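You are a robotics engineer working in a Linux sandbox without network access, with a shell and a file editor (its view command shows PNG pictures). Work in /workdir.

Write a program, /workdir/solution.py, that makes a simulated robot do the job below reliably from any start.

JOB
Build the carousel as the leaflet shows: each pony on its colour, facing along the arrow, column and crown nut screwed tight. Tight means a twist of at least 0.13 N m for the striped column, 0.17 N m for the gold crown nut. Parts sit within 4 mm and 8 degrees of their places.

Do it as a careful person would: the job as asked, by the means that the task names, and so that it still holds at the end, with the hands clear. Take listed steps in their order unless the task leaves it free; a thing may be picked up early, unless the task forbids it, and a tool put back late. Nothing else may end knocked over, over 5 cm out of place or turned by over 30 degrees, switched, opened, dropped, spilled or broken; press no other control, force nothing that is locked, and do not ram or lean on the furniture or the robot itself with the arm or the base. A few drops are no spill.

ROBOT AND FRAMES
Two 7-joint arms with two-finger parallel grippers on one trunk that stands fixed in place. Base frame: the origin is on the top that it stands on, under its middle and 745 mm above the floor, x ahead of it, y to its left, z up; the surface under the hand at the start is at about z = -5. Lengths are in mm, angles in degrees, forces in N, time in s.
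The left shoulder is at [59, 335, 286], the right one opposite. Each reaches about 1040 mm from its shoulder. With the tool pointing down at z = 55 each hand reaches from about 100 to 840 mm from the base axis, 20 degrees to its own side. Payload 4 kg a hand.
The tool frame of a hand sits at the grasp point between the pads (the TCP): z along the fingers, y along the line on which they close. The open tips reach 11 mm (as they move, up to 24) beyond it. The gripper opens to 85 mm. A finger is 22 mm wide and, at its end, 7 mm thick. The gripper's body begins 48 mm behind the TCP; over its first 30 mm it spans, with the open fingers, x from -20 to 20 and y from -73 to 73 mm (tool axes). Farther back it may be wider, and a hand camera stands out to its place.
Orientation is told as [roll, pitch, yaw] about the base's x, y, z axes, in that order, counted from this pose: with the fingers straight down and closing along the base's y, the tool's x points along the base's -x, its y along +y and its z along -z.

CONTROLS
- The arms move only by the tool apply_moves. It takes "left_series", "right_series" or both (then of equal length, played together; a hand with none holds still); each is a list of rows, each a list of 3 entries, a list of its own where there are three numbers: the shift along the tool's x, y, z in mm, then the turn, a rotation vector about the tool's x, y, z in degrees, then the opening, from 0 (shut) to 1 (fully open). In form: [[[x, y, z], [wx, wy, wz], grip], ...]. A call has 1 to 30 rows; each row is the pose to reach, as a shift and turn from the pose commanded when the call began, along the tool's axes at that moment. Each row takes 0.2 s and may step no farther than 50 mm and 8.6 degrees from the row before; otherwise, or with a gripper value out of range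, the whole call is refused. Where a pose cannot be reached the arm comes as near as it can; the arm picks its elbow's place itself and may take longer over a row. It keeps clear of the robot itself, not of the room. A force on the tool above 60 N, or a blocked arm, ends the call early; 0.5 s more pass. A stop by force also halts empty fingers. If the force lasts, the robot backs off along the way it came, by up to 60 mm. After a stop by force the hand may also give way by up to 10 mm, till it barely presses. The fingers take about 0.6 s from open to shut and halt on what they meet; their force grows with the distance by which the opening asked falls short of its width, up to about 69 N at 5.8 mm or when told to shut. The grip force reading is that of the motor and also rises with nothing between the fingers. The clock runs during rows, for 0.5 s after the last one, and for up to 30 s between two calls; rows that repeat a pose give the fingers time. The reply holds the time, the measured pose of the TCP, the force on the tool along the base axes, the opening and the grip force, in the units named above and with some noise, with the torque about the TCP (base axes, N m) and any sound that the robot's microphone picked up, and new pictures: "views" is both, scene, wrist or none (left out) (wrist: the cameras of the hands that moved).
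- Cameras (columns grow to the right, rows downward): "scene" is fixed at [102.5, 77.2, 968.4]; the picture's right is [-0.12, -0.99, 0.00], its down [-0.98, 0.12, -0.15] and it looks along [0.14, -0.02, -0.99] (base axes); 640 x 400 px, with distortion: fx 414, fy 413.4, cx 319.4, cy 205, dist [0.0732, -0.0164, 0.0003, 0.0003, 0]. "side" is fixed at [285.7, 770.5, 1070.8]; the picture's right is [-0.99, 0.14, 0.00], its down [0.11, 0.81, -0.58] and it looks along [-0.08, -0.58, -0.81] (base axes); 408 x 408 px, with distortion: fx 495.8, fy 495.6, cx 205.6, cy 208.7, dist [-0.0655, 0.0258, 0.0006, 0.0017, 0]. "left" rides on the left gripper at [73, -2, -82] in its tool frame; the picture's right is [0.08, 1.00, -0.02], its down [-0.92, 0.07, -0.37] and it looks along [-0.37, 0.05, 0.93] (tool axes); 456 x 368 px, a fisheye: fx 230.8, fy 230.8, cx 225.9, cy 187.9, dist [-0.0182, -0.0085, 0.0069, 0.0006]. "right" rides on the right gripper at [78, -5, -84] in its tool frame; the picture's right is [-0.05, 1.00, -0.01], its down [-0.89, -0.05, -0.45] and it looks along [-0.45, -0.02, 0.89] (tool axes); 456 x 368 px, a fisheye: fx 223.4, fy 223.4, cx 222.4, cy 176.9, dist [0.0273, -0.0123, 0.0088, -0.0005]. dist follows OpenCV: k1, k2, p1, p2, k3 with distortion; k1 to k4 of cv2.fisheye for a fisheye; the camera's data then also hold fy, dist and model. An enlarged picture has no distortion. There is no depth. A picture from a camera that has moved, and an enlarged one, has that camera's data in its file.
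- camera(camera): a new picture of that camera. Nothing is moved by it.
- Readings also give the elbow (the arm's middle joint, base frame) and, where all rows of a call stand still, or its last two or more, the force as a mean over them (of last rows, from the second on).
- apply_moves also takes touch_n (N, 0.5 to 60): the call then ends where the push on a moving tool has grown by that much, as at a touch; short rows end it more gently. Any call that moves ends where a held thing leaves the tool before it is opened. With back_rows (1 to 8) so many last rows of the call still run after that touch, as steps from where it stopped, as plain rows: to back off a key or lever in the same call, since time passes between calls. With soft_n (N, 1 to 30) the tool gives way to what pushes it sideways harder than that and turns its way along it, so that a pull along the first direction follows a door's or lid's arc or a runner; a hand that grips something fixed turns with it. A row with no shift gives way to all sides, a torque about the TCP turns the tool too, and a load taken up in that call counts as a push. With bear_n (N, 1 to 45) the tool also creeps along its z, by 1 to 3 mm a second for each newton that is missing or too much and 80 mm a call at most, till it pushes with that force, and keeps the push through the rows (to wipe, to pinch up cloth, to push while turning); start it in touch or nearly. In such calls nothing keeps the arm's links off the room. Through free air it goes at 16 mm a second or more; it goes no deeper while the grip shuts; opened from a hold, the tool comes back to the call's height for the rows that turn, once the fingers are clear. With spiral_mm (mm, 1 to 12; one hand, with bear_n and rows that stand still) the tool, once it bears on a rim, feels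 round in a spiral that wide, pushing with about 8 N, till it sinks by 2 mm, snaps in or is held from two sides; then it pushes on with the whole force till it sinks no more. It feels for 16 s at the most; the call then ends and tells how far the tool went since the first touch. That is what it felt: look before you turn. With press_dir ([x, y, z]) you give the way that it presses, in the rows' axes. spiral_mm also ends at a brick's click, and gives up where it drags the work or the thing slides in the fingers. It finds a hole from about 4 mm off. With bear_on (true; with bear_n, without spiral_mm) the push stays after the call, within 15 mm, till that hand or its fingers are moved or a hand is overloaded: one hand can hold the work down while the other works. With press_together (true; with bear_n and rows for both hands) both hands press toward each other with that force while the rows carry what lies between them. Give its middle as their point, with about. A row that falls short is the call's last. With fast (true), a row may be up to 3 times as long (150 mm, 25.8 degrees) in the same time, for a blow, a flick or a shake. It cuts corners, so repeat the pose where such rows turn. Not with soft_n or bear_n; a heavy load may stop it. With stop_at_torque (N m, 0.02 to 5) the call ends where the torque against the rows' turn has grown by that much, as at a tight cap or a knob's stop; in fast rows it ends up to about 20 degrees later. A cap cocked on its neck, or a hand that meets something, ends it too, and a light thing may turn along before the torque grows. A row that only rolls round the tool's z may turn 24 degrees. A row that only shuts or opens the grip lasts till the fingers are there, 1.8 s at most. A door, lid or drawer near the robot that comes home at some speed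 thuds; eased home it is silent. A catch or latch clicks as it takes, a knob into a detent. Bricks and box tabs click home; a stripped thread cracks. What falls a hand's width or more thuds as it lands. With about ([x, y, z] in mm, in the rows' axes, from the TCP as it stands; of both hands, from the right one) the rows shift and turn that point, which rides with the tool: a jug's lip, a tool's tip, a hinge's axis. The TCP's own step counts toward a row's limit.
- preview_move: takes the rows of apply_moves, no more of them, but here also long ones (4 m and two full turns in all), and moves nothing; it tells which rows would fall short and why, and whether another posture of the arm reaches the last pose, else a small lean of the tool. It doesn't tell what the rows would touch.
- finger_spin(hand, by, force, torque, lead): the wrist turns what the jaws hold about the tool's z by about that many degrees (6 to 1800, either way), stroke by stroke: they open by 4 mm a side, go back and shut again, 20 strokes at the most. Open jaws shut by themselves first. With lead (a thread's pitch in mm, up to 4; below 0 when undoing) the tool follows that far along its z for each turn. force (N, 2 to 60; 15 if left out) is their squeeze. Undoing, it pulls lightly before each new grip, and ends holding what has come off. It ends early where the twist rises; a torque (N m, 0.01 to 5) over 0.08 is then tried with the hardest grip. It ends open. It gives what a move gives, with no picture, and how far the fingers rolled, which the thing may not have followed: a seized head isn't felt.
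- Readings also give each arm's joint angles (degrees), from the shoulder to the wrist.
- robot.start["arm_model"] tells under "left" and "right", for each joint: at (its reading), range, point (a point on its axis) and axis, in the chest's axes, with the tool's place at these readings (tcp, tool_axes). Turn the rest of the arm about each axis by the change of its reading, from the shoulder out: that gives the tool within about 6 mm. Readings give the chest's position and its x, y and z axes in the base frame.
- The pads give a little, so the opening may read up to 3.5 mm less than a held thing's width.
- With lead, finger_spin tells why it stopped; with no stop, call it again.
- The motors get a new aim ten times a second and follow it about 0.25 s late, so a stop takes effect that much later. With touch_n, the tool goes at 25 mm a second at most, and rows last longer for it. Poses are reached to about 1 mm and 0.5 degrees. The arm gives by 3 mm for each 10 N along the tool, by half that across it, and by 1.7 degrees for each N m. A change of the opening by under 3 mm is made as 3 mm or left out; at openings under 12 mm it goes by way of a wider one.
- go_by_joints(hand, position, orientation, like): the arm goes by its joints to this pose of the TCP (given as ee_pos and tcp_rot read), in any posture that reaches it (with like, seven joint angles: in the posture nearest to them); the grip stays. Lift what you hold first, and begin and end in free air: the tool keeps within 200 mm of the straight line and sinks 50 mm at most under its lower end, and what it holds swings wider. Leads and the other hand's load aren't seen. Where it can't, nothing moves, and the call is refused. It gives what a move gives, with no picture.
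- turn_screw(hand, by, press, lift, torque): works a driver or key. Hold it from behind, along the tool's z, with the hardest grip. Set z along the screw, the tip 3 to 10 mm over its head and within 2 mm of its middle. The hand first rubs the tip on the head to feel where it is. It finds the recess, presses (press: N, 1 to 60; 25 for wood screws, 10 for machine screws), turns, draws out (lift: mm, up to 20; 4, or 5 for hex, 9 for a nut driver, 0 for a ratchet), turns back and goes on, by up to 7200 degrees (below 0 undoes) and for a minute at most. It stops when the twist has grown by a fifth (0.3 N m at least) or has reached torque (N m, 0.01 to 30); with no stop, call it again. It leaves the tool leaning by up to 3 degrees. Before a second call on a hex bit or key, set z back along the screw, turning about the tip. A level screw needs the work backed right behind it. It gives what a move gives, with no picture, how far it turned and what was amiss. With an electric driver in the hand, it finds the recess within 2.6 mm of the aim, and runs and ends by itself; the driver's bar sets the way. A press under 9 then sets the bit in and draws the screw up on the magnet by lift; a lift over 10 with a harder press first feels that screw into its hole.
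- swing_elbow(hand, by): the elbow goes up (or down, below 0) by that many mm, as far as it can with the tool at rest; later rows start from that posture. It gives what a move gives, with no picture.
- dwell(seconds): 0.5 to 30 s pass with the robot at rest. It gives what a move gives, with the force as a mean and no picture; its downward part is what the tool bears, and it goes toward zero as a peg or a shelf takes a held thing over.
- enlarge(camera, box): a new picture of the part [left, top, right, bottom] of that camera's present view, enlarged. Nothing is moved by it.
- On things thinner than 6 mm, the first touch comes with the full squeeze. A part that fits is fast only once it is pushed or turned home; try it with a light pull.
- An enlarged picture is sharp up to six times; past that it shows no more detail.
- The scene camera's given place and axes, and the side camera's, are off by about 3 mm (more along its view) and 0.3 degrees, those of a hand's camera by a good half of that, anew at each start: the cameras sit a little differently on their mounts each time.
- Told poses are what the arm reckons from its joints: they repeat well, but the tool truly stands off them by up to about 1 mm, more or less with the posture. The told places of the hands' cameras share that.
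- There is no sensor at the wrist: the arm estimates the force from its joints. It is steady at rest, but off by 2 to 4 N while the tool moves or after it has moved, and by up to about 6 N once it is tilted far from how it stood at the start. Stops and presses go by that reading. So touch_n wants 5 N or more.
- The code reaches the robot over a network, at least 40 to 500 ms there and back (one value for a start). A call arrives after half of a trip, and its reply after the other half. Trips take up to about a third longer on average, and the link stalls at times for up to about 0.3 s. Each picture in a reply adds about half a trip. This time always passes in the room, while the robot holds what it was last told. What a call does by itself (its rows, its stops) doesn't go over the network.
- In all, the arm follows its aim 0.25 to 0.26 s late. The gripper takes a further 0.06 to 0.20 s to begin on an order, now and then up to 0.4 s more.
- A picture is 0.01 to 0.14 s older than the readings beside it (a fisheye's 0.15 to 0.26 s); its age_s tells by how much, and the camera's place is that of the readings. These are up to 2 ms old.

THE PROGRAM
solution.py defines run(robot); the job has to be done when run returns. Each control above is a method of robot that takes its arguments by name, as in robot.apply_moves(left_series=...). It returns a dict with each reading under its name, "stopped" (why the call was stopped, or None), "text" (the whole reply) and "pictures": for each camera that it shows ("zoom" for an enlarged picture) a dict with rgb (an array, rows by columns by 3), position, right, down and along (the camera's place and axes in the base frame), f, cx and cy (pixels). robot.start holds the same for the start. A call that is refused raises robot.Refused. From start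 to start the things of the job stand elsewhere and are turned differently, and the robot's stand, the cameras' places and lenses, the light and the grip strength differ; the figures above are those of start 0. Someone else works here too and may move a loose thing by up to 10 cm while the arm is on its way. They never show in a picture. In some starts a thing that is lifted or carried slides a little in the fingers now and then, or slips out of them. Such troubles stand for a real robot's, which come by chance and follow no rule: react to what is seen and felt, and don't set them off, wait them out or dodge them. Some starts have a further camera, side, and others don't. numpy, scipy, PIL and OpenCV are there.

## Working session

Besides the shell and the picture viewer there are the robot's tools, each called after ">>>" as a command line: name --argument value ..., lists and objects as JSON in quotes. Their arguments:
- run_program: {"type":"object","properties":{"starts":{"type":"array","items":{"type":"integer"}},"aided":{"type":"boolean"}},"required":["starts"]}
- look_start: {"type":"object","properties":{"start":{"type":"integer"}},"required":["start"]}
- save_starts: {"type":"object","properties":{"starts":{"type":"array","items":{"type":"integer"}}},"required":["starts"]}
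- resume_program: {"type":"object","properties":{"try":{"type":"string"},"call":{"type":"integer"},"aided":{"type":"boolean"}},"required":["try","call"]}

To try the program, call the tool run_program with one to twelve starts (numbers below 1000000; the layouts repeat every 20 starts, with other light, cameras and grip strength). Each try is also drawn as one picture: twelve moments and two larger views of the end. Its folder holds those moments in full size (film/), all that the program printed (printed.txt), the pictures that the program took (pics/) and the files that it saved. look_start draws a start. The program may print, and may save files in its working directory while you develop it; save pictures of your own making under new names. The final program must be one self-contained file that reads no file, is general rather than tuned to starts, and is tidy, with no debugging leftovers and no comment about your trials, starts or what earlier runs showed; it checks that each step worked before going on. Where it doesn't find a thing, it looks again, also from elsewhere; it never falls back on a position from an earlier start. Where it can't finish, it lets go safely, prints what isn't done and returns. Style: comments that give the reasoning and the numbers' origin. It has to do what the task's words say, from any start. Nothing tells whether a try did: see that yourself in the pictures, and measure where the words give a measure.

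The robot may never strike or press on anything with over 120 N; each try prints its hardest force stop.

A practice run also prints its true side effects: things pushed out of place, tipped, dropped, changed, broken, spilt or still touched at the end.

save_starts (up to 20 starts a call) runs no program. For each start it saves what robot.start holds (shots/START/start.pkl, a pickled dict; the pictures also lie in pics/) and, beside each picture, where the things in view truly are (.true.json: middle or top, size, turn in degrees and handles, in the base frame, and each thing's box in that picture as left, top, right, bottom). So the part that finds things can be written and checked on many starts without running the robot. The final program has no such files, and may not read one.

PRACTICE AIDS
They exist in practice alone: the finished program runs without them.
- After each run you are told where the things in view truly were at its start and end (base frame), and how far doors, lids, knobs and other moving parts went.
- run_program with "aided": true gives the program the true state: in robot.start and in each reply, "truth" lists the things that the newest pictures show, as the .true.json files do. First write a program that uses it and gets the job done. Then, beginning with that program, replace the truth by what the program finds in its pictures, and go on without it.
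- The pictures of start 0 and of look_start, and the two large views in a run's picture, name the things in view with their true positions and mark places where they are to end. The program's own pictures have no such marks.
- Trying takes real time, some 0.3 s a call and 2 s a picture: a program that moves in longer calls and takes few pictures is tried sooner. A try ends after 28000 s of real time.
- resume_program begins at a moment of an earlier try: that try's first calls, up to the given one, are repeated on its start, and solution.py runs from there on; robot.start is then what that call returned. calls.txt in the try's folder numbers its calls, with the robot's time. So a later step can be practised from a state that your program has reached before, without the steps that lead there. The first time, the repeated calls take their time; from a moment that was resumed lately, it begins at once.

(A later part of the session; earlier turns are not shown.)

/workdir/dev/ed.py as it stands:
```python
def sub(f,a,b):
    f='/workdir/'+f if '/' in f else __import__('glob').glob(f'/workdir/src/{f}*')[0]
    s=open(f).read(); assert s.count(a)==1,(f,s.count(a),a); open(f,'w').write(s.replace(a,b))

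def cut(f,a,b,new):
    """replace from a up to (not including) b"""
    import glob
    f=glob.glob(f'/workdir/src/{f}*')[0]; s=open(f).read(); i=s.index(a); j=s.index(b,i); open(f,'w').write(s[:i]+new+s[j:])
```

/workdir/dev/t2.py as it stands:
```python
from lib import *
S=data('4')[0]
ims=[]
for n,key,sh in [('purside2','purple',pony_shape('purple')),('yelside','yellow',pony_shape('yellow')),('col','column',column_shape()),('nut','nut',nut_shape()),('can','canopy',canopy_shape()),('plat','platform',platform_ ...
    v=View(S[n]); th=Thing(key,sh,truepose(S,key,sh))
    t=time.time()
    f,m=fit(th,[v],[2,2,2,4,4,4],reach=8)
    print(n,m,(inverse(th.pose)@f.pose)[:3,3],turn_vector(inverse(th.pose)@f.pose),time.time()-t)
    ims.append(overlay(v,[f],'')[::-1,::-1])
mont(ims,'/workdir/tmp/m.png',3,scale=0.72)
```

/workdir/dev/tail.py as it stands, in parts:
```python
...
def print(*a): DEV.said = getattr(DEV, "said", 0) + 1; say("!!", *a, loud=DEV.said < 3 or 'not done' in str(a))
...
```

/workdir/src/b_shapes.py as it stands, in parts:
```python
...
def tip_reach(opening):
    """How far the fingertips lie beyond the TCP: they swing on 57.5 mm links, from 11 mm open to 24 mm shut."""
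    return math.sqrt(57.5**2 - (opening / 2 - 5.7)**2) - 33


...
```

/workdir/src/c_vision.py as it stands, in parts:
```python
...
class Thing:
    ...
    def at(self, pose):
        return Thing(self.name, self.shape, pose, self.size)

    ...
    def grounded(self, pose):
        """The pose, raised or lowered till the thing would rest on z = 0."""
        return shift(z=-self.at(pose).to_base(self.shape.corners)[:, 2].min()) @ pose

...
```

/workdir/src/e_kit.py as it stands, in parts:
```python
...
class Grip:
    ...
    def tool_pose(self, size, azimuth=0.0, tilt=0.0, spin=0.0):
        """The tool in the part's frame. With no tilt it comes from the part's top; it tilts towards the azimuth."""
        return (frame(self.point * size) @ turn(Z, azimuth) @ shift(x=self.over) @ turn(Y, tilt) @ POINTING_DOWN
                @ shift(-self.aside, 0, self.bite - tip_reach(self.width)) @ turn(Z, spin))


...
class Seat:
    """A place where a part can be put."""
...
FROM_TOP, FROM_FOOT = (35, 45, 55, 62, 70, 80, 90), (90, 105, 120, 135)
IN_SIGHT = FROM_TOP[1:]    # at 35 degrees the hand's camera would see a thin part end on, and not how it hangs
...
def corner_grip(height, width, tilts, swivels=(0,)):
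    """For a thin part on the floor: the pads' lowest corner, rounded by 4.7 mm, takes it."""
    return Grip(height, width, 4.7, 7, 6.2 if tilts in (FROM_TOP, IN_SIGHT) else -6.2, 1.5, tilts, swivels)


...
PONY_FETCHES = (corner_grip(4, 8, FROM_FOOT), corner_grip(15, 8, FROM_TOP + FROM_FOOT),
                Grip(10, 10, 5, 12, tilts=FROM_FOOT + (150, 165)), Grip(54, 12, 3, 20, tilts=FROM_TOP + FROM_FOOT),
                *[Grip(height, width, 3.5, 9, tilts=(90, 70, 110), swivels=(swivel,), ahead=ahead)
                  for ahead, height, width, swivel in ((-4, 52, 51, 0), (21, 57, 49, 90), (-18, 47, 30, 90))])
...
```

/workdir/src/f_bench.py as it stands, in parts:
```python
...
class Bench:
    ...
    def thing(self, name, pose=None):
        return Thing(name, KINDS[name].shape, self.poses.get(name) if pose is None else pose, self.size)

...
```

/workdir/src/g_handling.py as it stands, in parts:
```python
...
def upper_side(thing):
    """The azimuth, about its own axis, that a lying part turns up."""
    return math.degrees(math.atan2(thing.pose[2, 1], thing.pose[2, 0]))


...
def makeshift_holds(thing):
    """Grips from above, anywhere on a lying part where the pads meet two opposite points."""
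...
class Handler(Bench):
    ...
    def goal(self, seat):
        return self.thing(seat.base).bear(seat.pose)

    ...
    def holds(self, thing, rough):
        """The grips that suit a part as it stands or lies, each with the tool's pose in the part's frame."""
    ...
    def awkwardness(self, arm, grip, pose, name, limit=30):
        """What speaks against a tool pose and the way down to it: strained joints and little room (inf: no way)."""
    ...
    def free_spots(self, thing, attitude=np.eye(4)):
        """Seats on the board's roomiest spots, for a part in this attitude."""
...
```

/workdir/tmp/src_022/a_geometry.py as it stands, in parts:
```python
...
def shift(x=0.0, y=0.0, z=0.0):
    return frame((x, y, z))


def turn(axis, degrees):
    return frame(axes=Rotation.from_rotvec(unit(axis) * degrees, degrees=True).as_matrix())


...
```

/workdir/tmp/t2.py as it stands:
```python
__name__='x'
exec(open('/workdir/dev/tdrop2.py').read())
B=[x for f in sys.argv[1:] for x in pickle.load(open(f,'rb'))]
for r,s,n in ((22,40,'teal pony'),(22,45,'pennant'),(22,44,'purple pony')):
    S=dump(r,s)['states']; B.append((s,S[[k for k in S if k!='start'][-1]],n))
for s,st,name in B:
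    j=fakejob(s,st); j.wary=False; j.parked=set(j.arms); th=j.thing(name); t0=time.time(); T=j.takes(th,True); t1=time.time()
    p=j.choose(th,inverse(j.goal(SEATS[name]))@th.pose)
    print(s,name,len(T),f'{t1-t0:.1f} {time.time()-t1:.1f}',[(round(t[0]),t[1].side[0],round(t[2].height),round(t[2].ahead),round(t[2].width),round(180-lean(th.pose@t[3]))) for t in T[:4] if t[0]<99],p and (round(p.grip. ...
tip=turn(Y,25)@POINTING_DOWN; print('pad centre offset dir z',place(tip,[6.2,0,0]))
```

```bash
cd /workdir; cat > tmp/e1.py <<'E'
import sys; sys.path.insert(0,'/workdir/dev')
from ed import sub,cut
cut('e_','# It can be fetched','KINDS = ','')
sub('e_','(corner_grip(90, 5, IN_SIGHT),), PONY_FETCHES)','(corner_grip(90, 5, IN_SIGHT),),\n                                   (corner_grip(4, 8, FROM_FOOT), corner_grip(15, 8, FROM_TOP + FROM_FOOT)))')
sub('g_','''    for cell, yaw, tilt in itertools.product(set(cells), range(0, 180, 15), (0, -25, 25)):''','''    holds = {}    # one for each place and direction
    for cell, yaw, tilt in itertools.product(set(cells), range(0, 180, 15), (0, -22, 22, -45, 45)):''')
sub('g_','''toll=3 + 4 * wedge + 15 * skew)
                for spin in (0, 180):
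                    yield grip, hold @ shift(aside, 0, grip.bite - tip_reach(grip.width)) @ turn(Z, spin)
''','''toll=4 * wedge + 15 * skew + (high - low) / 10)
                holds[ahead // 8, height // 8, yaw, tilt] = grip, hold @ shift(aside, 0, grip.bite - tip_reach(grip.width))
    return [(grip, hold @ turn(Z, spin)) for grip, hold in holds.values() for spin in (0, 180)]
''')
sub('g_','list(makeshift_holds(thing)) if rough','makeshift_holds(thing) if rough')
cut('g_','        seats = self.free_spots(thing, turn(tip','    # Doing it','''        seats = []
        for seat in self.free_spots(thing, turn(tip, angle) @ attitude):
            flat, grip = thing.at(self.goal(seat)), kind.side_grips[0]
            pose = flat.pose @ grip.tool_pose(self.size, upper_side(flat), 55)
            toll = min(self.awkwardness(arm, grip, pose, thing.name) for arm in self.arms)
            for fall in (max(0, angle - 35), angle):
                rest = thing.grounded(seat.pose @ turn(tip @ attitude[:3, :3], -fall))
                seats.append(Seat("board", shift(z=6) @ rest, toll=toll + fall / 7))
        return seats

''')
E
python3 tmp/e1.py; python3 tmp/t2.py tmp/bad_pony_1.pkl tmp/bad_pennant_1.pkl | cut -c1-190
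cat > dev/scr.py <<'E'
# scr.py RUNGLOB : the last twists of each screwing
import re,glob,sys
for f in sorted(glob.glob(f'/workdir/runs/{sys.argv[1]}_start*/log.txt')):
    row=None
    for l in open(f):
        t=' '.join(l.split(']',1)[-1].split())
        if t.startswith('advance'): name=t[8:11]
        if t=='screw': row=[]
        elif row is not None:
            if t.startswith('bear_n'): q=t.split(); row.append(f"{q[1]}/{-int(q[2])}:{100*float(q[-1]):.0f}")
            elif re.match(r'set_fingers -> \w+ [1-9]',t): row.append(f"o{100*float(t.split()[-1]):.0f}|")
            elif t.startswith('screw ->') or t.startswith('!!'):
                i=next((k for k,x in enumerate(row) if x.startswith('7/')),len(row))
                print(f[14:-8],name,' '.join(row[max(0,i-4):])[:int(sys.argv[2]) if len(sys.argv)>2 else 300],t[:30]*t.startswith('!!')); row=None
E
python3 dev/scr.py 022 260
```

```text
8 purple pony 684 4.2 5.2 [(8, 'r', 57, 15, 52, 0), (8, 'r', 73, 19, 24, 22), (9, 'r', 94, 0, 6, 22), (9, 'l', 57, 15, 52, 0)] (57, 0.0)
11 yellow pony 1304 3.9 4.8 [(9, 'r', 94, 0, 6, 0), (9, 'r', 94, 0, 6, 0), (10, 'r', 65, -2, 58, 0), (10, 'r', 65, -2, 58, 0)] (94, 0.0)
8 pink pony 1004 3.9 5.1 [(4, 'r', 15, 0, 8, 1), (4, 'r', 15, 0, 8, 1), (4, 'r', 15, 0, 8, 1), (4, 'r', 15, 0, 8, 1)] (15, 0.0)
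0 teal pony 1364 2.1 2.8 [(12, 'r', 47, -1, 55, 0), (12, 'r', 47, -1, 55, 0), (15, 'r', 51, 2, 55, 0), (15, 'r', 51, 2, 55, 0)] (47, 0.0)
15 pink pony 1344 9.1 0.2 [(3, 'l', 4, 0, 8, 2), (3, 'r', 4, 0, 8, 2), (3, 'l', 4, 0, 8, 2), (3, 'l', 15, 0, 8, 2)] (90, 13.5)
5 pennant 640 1.5 2.1 [] None
6 pennant 652 1.5 2.1 [] None
8 pennant 632 2.2 3.8 [(9, 'r', 54, 0, 11, 22), (9, 'r', 54, 0, 11, 22), (9, 'r', 53, 0, 12, 42), (9, 'r', 53, 0, 12, 42)] (54, 0.0)
11 pennant 444 1.4 3.2 [(3, 'r', 9, 0, 6, 5), (4, 'r', 9, 0, 6, 10), (4, 'r', 9, 0, 6, 10), (4, 'r', 53, 0, 12, 20)] (9, 0.0)
7 pennant 436 1.8 5.1 [(4, 'l', 53, 0, 12, 17), (4, 'l', 53, 0, 12, 17), (4, 'r', 53, 0, 12, 17), (4, 'l', 9, 0, 6, 13)] (9, 0.0)
40 teal pony 1236 1.8 2.3 [(14, 'r', 75, -16, 56, 0), (14, 'r', 74, -13, 53, 0), (17, 'r', 69, -18, 68, 0), (17, 'r', 7, -4, 22, 0)] (75, 0.0)
45 pennant 464 2.6 4.0 [(12, 'l', 39, 25, 5, 22), (12, 'r', 40, 25, 6, 22), (12, 'r', 39, 25, 5, 22), (12, 'l', 38, 25, 6, 22)] (40, 0.0)
44 purple pony 1180 6.8 0.1 [(3, 'r', 4, 0, 8, 3), (3, 'l', 4, 0, 8, 3), (3, 'r', 4, 0, 8, 3), (3, 'r', 15, 0, 8, 3)] (90, 13.5)
pad centre offset dir z [-5.62  0.    2.62]
022_start40 col 6/-43:-7 9/-8:20 o17| o17| 7/-15:4 o3| o3| 9/-8:11 o-5| o-5| 7/-15:6 o5| o5| 9/-8:-9 9/-8:-3 9/-8:-3 9/-8:-6 9/-8:2 9/-8:10 o8| o8| 7/-15:10 o1| o1| 9/-8:14 o11| o11| 7/-15:-14 o-13| o-13| 9/-8:-5 9/-8:-6 9/-8:4 9/-8:14 o15| o15| 7/-15:5 o-6| o-6| 9/-8:-1 9/-8 
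022_start41 col 9/-8:10 9/-8:29 o28| o28| 7/-15:30 o26| o26| 9/-8:20 9/-8:20 9/-8:16 9/-8:15 9/-8:20 9/-8:34 o28| o28| 7/-15:65 o14| o14| 4/-8:53 o15| 
022_start41 nut 9/-8:16 9/-8:29 o28| o28| 7/-15:3 o3| o3| 9/-8:15 9/-8:7 9/-8:7 9/-8:-2 9/-8:7 9/-8:17 9/-8:14 9/-8:11 9/-8:14 9/-8:29 o29| o29| 7/-15:3 o-2| o-2| 9/-8:0 9/-8:12 9/-8:19 9/-8:14 9/-8:24 o20| o20| 7/-15:18 o21| o21| 9/-8:15 9/-8:27 o26| o26| 7/-15:13 o14| o14|  
022_start42 col 9/-8:15 9/-8:21 o16| o16| 7/-15:20 o2| o2| 4/-8:49 o2| o2| 12/-15:86 o12| 
022_start42 nut 9/-8:18 9/-8:43 o2| o2| 7/-15:71 o2| 
022_start43 col 9/-8:-4 9/-8:11 o-1| o-1| 7/-15:8 o1| o1| 4/-8:8 o4| o4| 9/-8:4 9/-8:-8 9/-8:-3 9/-8:4 9/-8:-4 9/-8:7 9/-8:-2 9/-8:0 9/-8:8 9/-8:7 9/-8:-4 9/-8:-1 9/-8:-1 9/-8:-3 9/-8:7 9/-8:-5 9/-8:1 9/-8:21 o5| o5| 7/-15:29 o-3| 
022_start44 col 9/-8:7 9/-8:20 o17| o17| 7/-15:15 o-3| o-3| 4/-8:11 o-11| o-11| 12/-15:36 o20| o20| 7/-8:41 o9| 
022_start45 col 9/-8:-1 9/-8:19 o12| o12| 7/-15:8 o4| o4| 9/-8:4 9/-8:14 9/-8:21 o17| o17| 7/-15:9 o7| o7| 9/-8:19 o9| o9| 7/-15:14 o11| o11| 9/-8:13 9/-8:5 9/-8:21 o9| o9| 7/-15:5 o6| o6| 9/-8:3 9/-8:16 9/-8:0 9/-8:0 9/-8:-5 9/-8:13 9/-8:13 9/-8:8 9/-8:0 9/-8:12 9/-8:17 9/-8 
022_start45 nut 9/-8:-7 9/-8:16 o10| o10| 7/-15:6 o-2| o-2| 9/-8:2 9/-8:2 9/-8:7 9/-8:8 9/-8:9 9/-8:-3 9/-8:4 9/-8:7 9/-8:9 9/-8:5 9/-8:-5 9/-8:11 9/-8:10 9/-8:2 9/-8:3 9/-8:4 9/-8:8 9/-8:8 9/-8:13 9/-8:2 9/-8:-1 9/-8:3 9/-8:4 9/-8:-19 9/-8:6 9/-8:-5 9/-8:13 o11| 9/-8:-12 9/- 
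022_start46 col 9/-8:14 9/-8:37 o34| o34| 7/-15:22 o21| o21| 9/-8:12 9/-8:20 9/-8:20 9/-8:25 9/-8:22 9/-8:30 o28| o28| 7/-15:17 o16| o16| 9/-8:11 9/-8:24 9/-8:10 9/-8:30 o33| o33| 7/-15:10 o17| o17| 9/-8:24 9/-8:22 9/-8:21 9/-8:23 9/-8:43 o42| o42| 7/-15:37 o36| o36| 4/-8:8 o 
022_start46 nut 9/-8:19 9/-8:40 o32| o32| 7/-15:20 o27| o27| 9/-8:21 9/-8:32 o32| o32| 7/-15:12 o17| o17| 9/-8:3 9/-8:17 9/-8:20 9/-8:18 9/-8:29 9/-8:26 9/-8:20 9/-8:28 9/-8:23 9/-8:3 9/-8:-4 9/-8:2 9/-8:37 o36| o36| 7/-15:13 o22| o22| 9/-8:7 9/-8:16 9/-8:18 9/-8:15 9/-8:20 9 
022_start47 col 9/-8:1 9/-8:20 o-3| o-3| 7/-15:5 o3| o3| 4/-8:4 o-1| o-1| 9/-8:7 9/-8:-6 9/-8:0 9/-8:10 9/-8:8 9/-8:2 9/-8:-4 9/-8:-3 9/-8:13 9/-8:0 9/-8:0 9/-8:2 9/-8:8 9/-8:9 9/-8:15 o13| o13| 7/-15:5 o4| o4| 9/-8:5 9/-8:4 9/-8:7 9/-8:1 9/-8:2 9/-8:-5 9/-8:-2 9/-8:6 9/-8:4  
022_start47 nut 9/-8:5 9/-8:39 o-2| o-2| 7/-15:27 o7| o7| 4/-8:41 o15| 
022_start48 col 9/-8:17 9/-8:26 o21| o21| 7/-15:25 o21| o21| 9/-8:13 9/-8:4 9/-8:8 9/-8:31 o29| o29| 7/-15:6 o5| o5| 9/-8:19 9/-8:19 9/-8:23 9/-8:12 9/-8:14 9/-8:16 9/-8:0 9/-8:14 9/-8:25 o20| o20| 7/-15:24 o27| o27| 9/-8:12 9/-8:24 9/-8:10 9/-8:26 o22| o22| 7/-15:13 o7| o7|  
022_start49 col 9/-8:4 9/-8:8 o8| o8| 7/-15:31 o0| o0| 4/-8:12 o-10| 
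022_start49 nut 9/-8:5 9/-8:34 o-2| o-2| 7/-15:40 o0| 
022_start50 col 6/-43:4 9/-8:16 o11| o11| 7/-15:-3 o-6| o-6| 9/-8:10 9/-8:13 o11| o11| 7/-15:-4 o-3| o-3| 9/-8:5 9/-8:24 o22| o22| 7/-15:-3 o-4| o-4| 9/-8:2 9/-8:7 9/-8:0 9/-8:2 9/-8:11 9/-8:5 9/-8:-3 9/-8:1 9/-8:-13 9/-8:2 9/-8:0 9/-8:-8 9/-8:-7 9/-8:-7 9/-8:1 9/-8:13 o10| o 
022_start50 nut 9/-8:10 9/-8:19 o16| o16| 7/-15:5 o-4| o-4| 9/-8:14 o11| o11| 7/-15:-4 o-5| o-5| 9/-8:-17 9/-8:-15 9/-8:1 9/-8:-1 9/-8:0 9/-8:-6 9/-8:1 9/-8:-2 9/-8:-5 9/-8:13 o11| o11| 7/-15:-6 o-10| o-10| 9/-8:0 9/-8:2 9/-8:-10 9/-8:-11 9/-8:-8 9/-8:-10 9/-8:8 9/-8:0 9/-8:1 
022_start51 col 9/-8:-7 9/-8:12 o2| o2| 7/-15:-8 o-10| o-10| 9/-8:-2 9/-8:-9 9/-8:0 9/-8:-13 9/-8:-13 9/-8:-14 9/-8:9 o-1| o-1| 7/-15:-10 o-9| o-9| 9/-8:-5 9/-8:-13 9/-8:-4 9/-8:-10 9/-8:-6 9/-8:-7 9/-8:-4 9/-8:-7 9/-8:-8 9/-8:7 o5| o5| 7/-15:-10 o-18| o-18| 9/-8:0 9/-8:-10 9 
022_start51 nut 9/-8:20 9/-8:41 o31| o31| 7/-15:12 o22| o22| 9/-8:37 o36| o36| 7/-15:33 o23| o23| 9/-8:25 9/-8:11 9/-8:14 9/-8:6 9/-8:25 9/-8:14 9/-8:35 o23| o23| 7/-15:22 o20| o20| 9/-8:26 9/-8:19 9/-8:22 9/-8:36 o34| o34| 7/-15:18 o17| o17| 9/-8:4 9/-8:16 9/-8:26 9/-8:21 9/ 
```

```bash
cd /workdir && ls && wc -l src/*.py
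```

```text
dev
pics
runs
shots
solution.py
src
start0
tmp
   89 src/a_geometry.py
  228 src/b_shapes.py
  278 src/c_vision.py
  186 src/d_arm.py
  100 src/e_kit.py
  332 src/f_bench.py
  333 src/g_handling.py
  173 src/h_job.py
 1719 total
```

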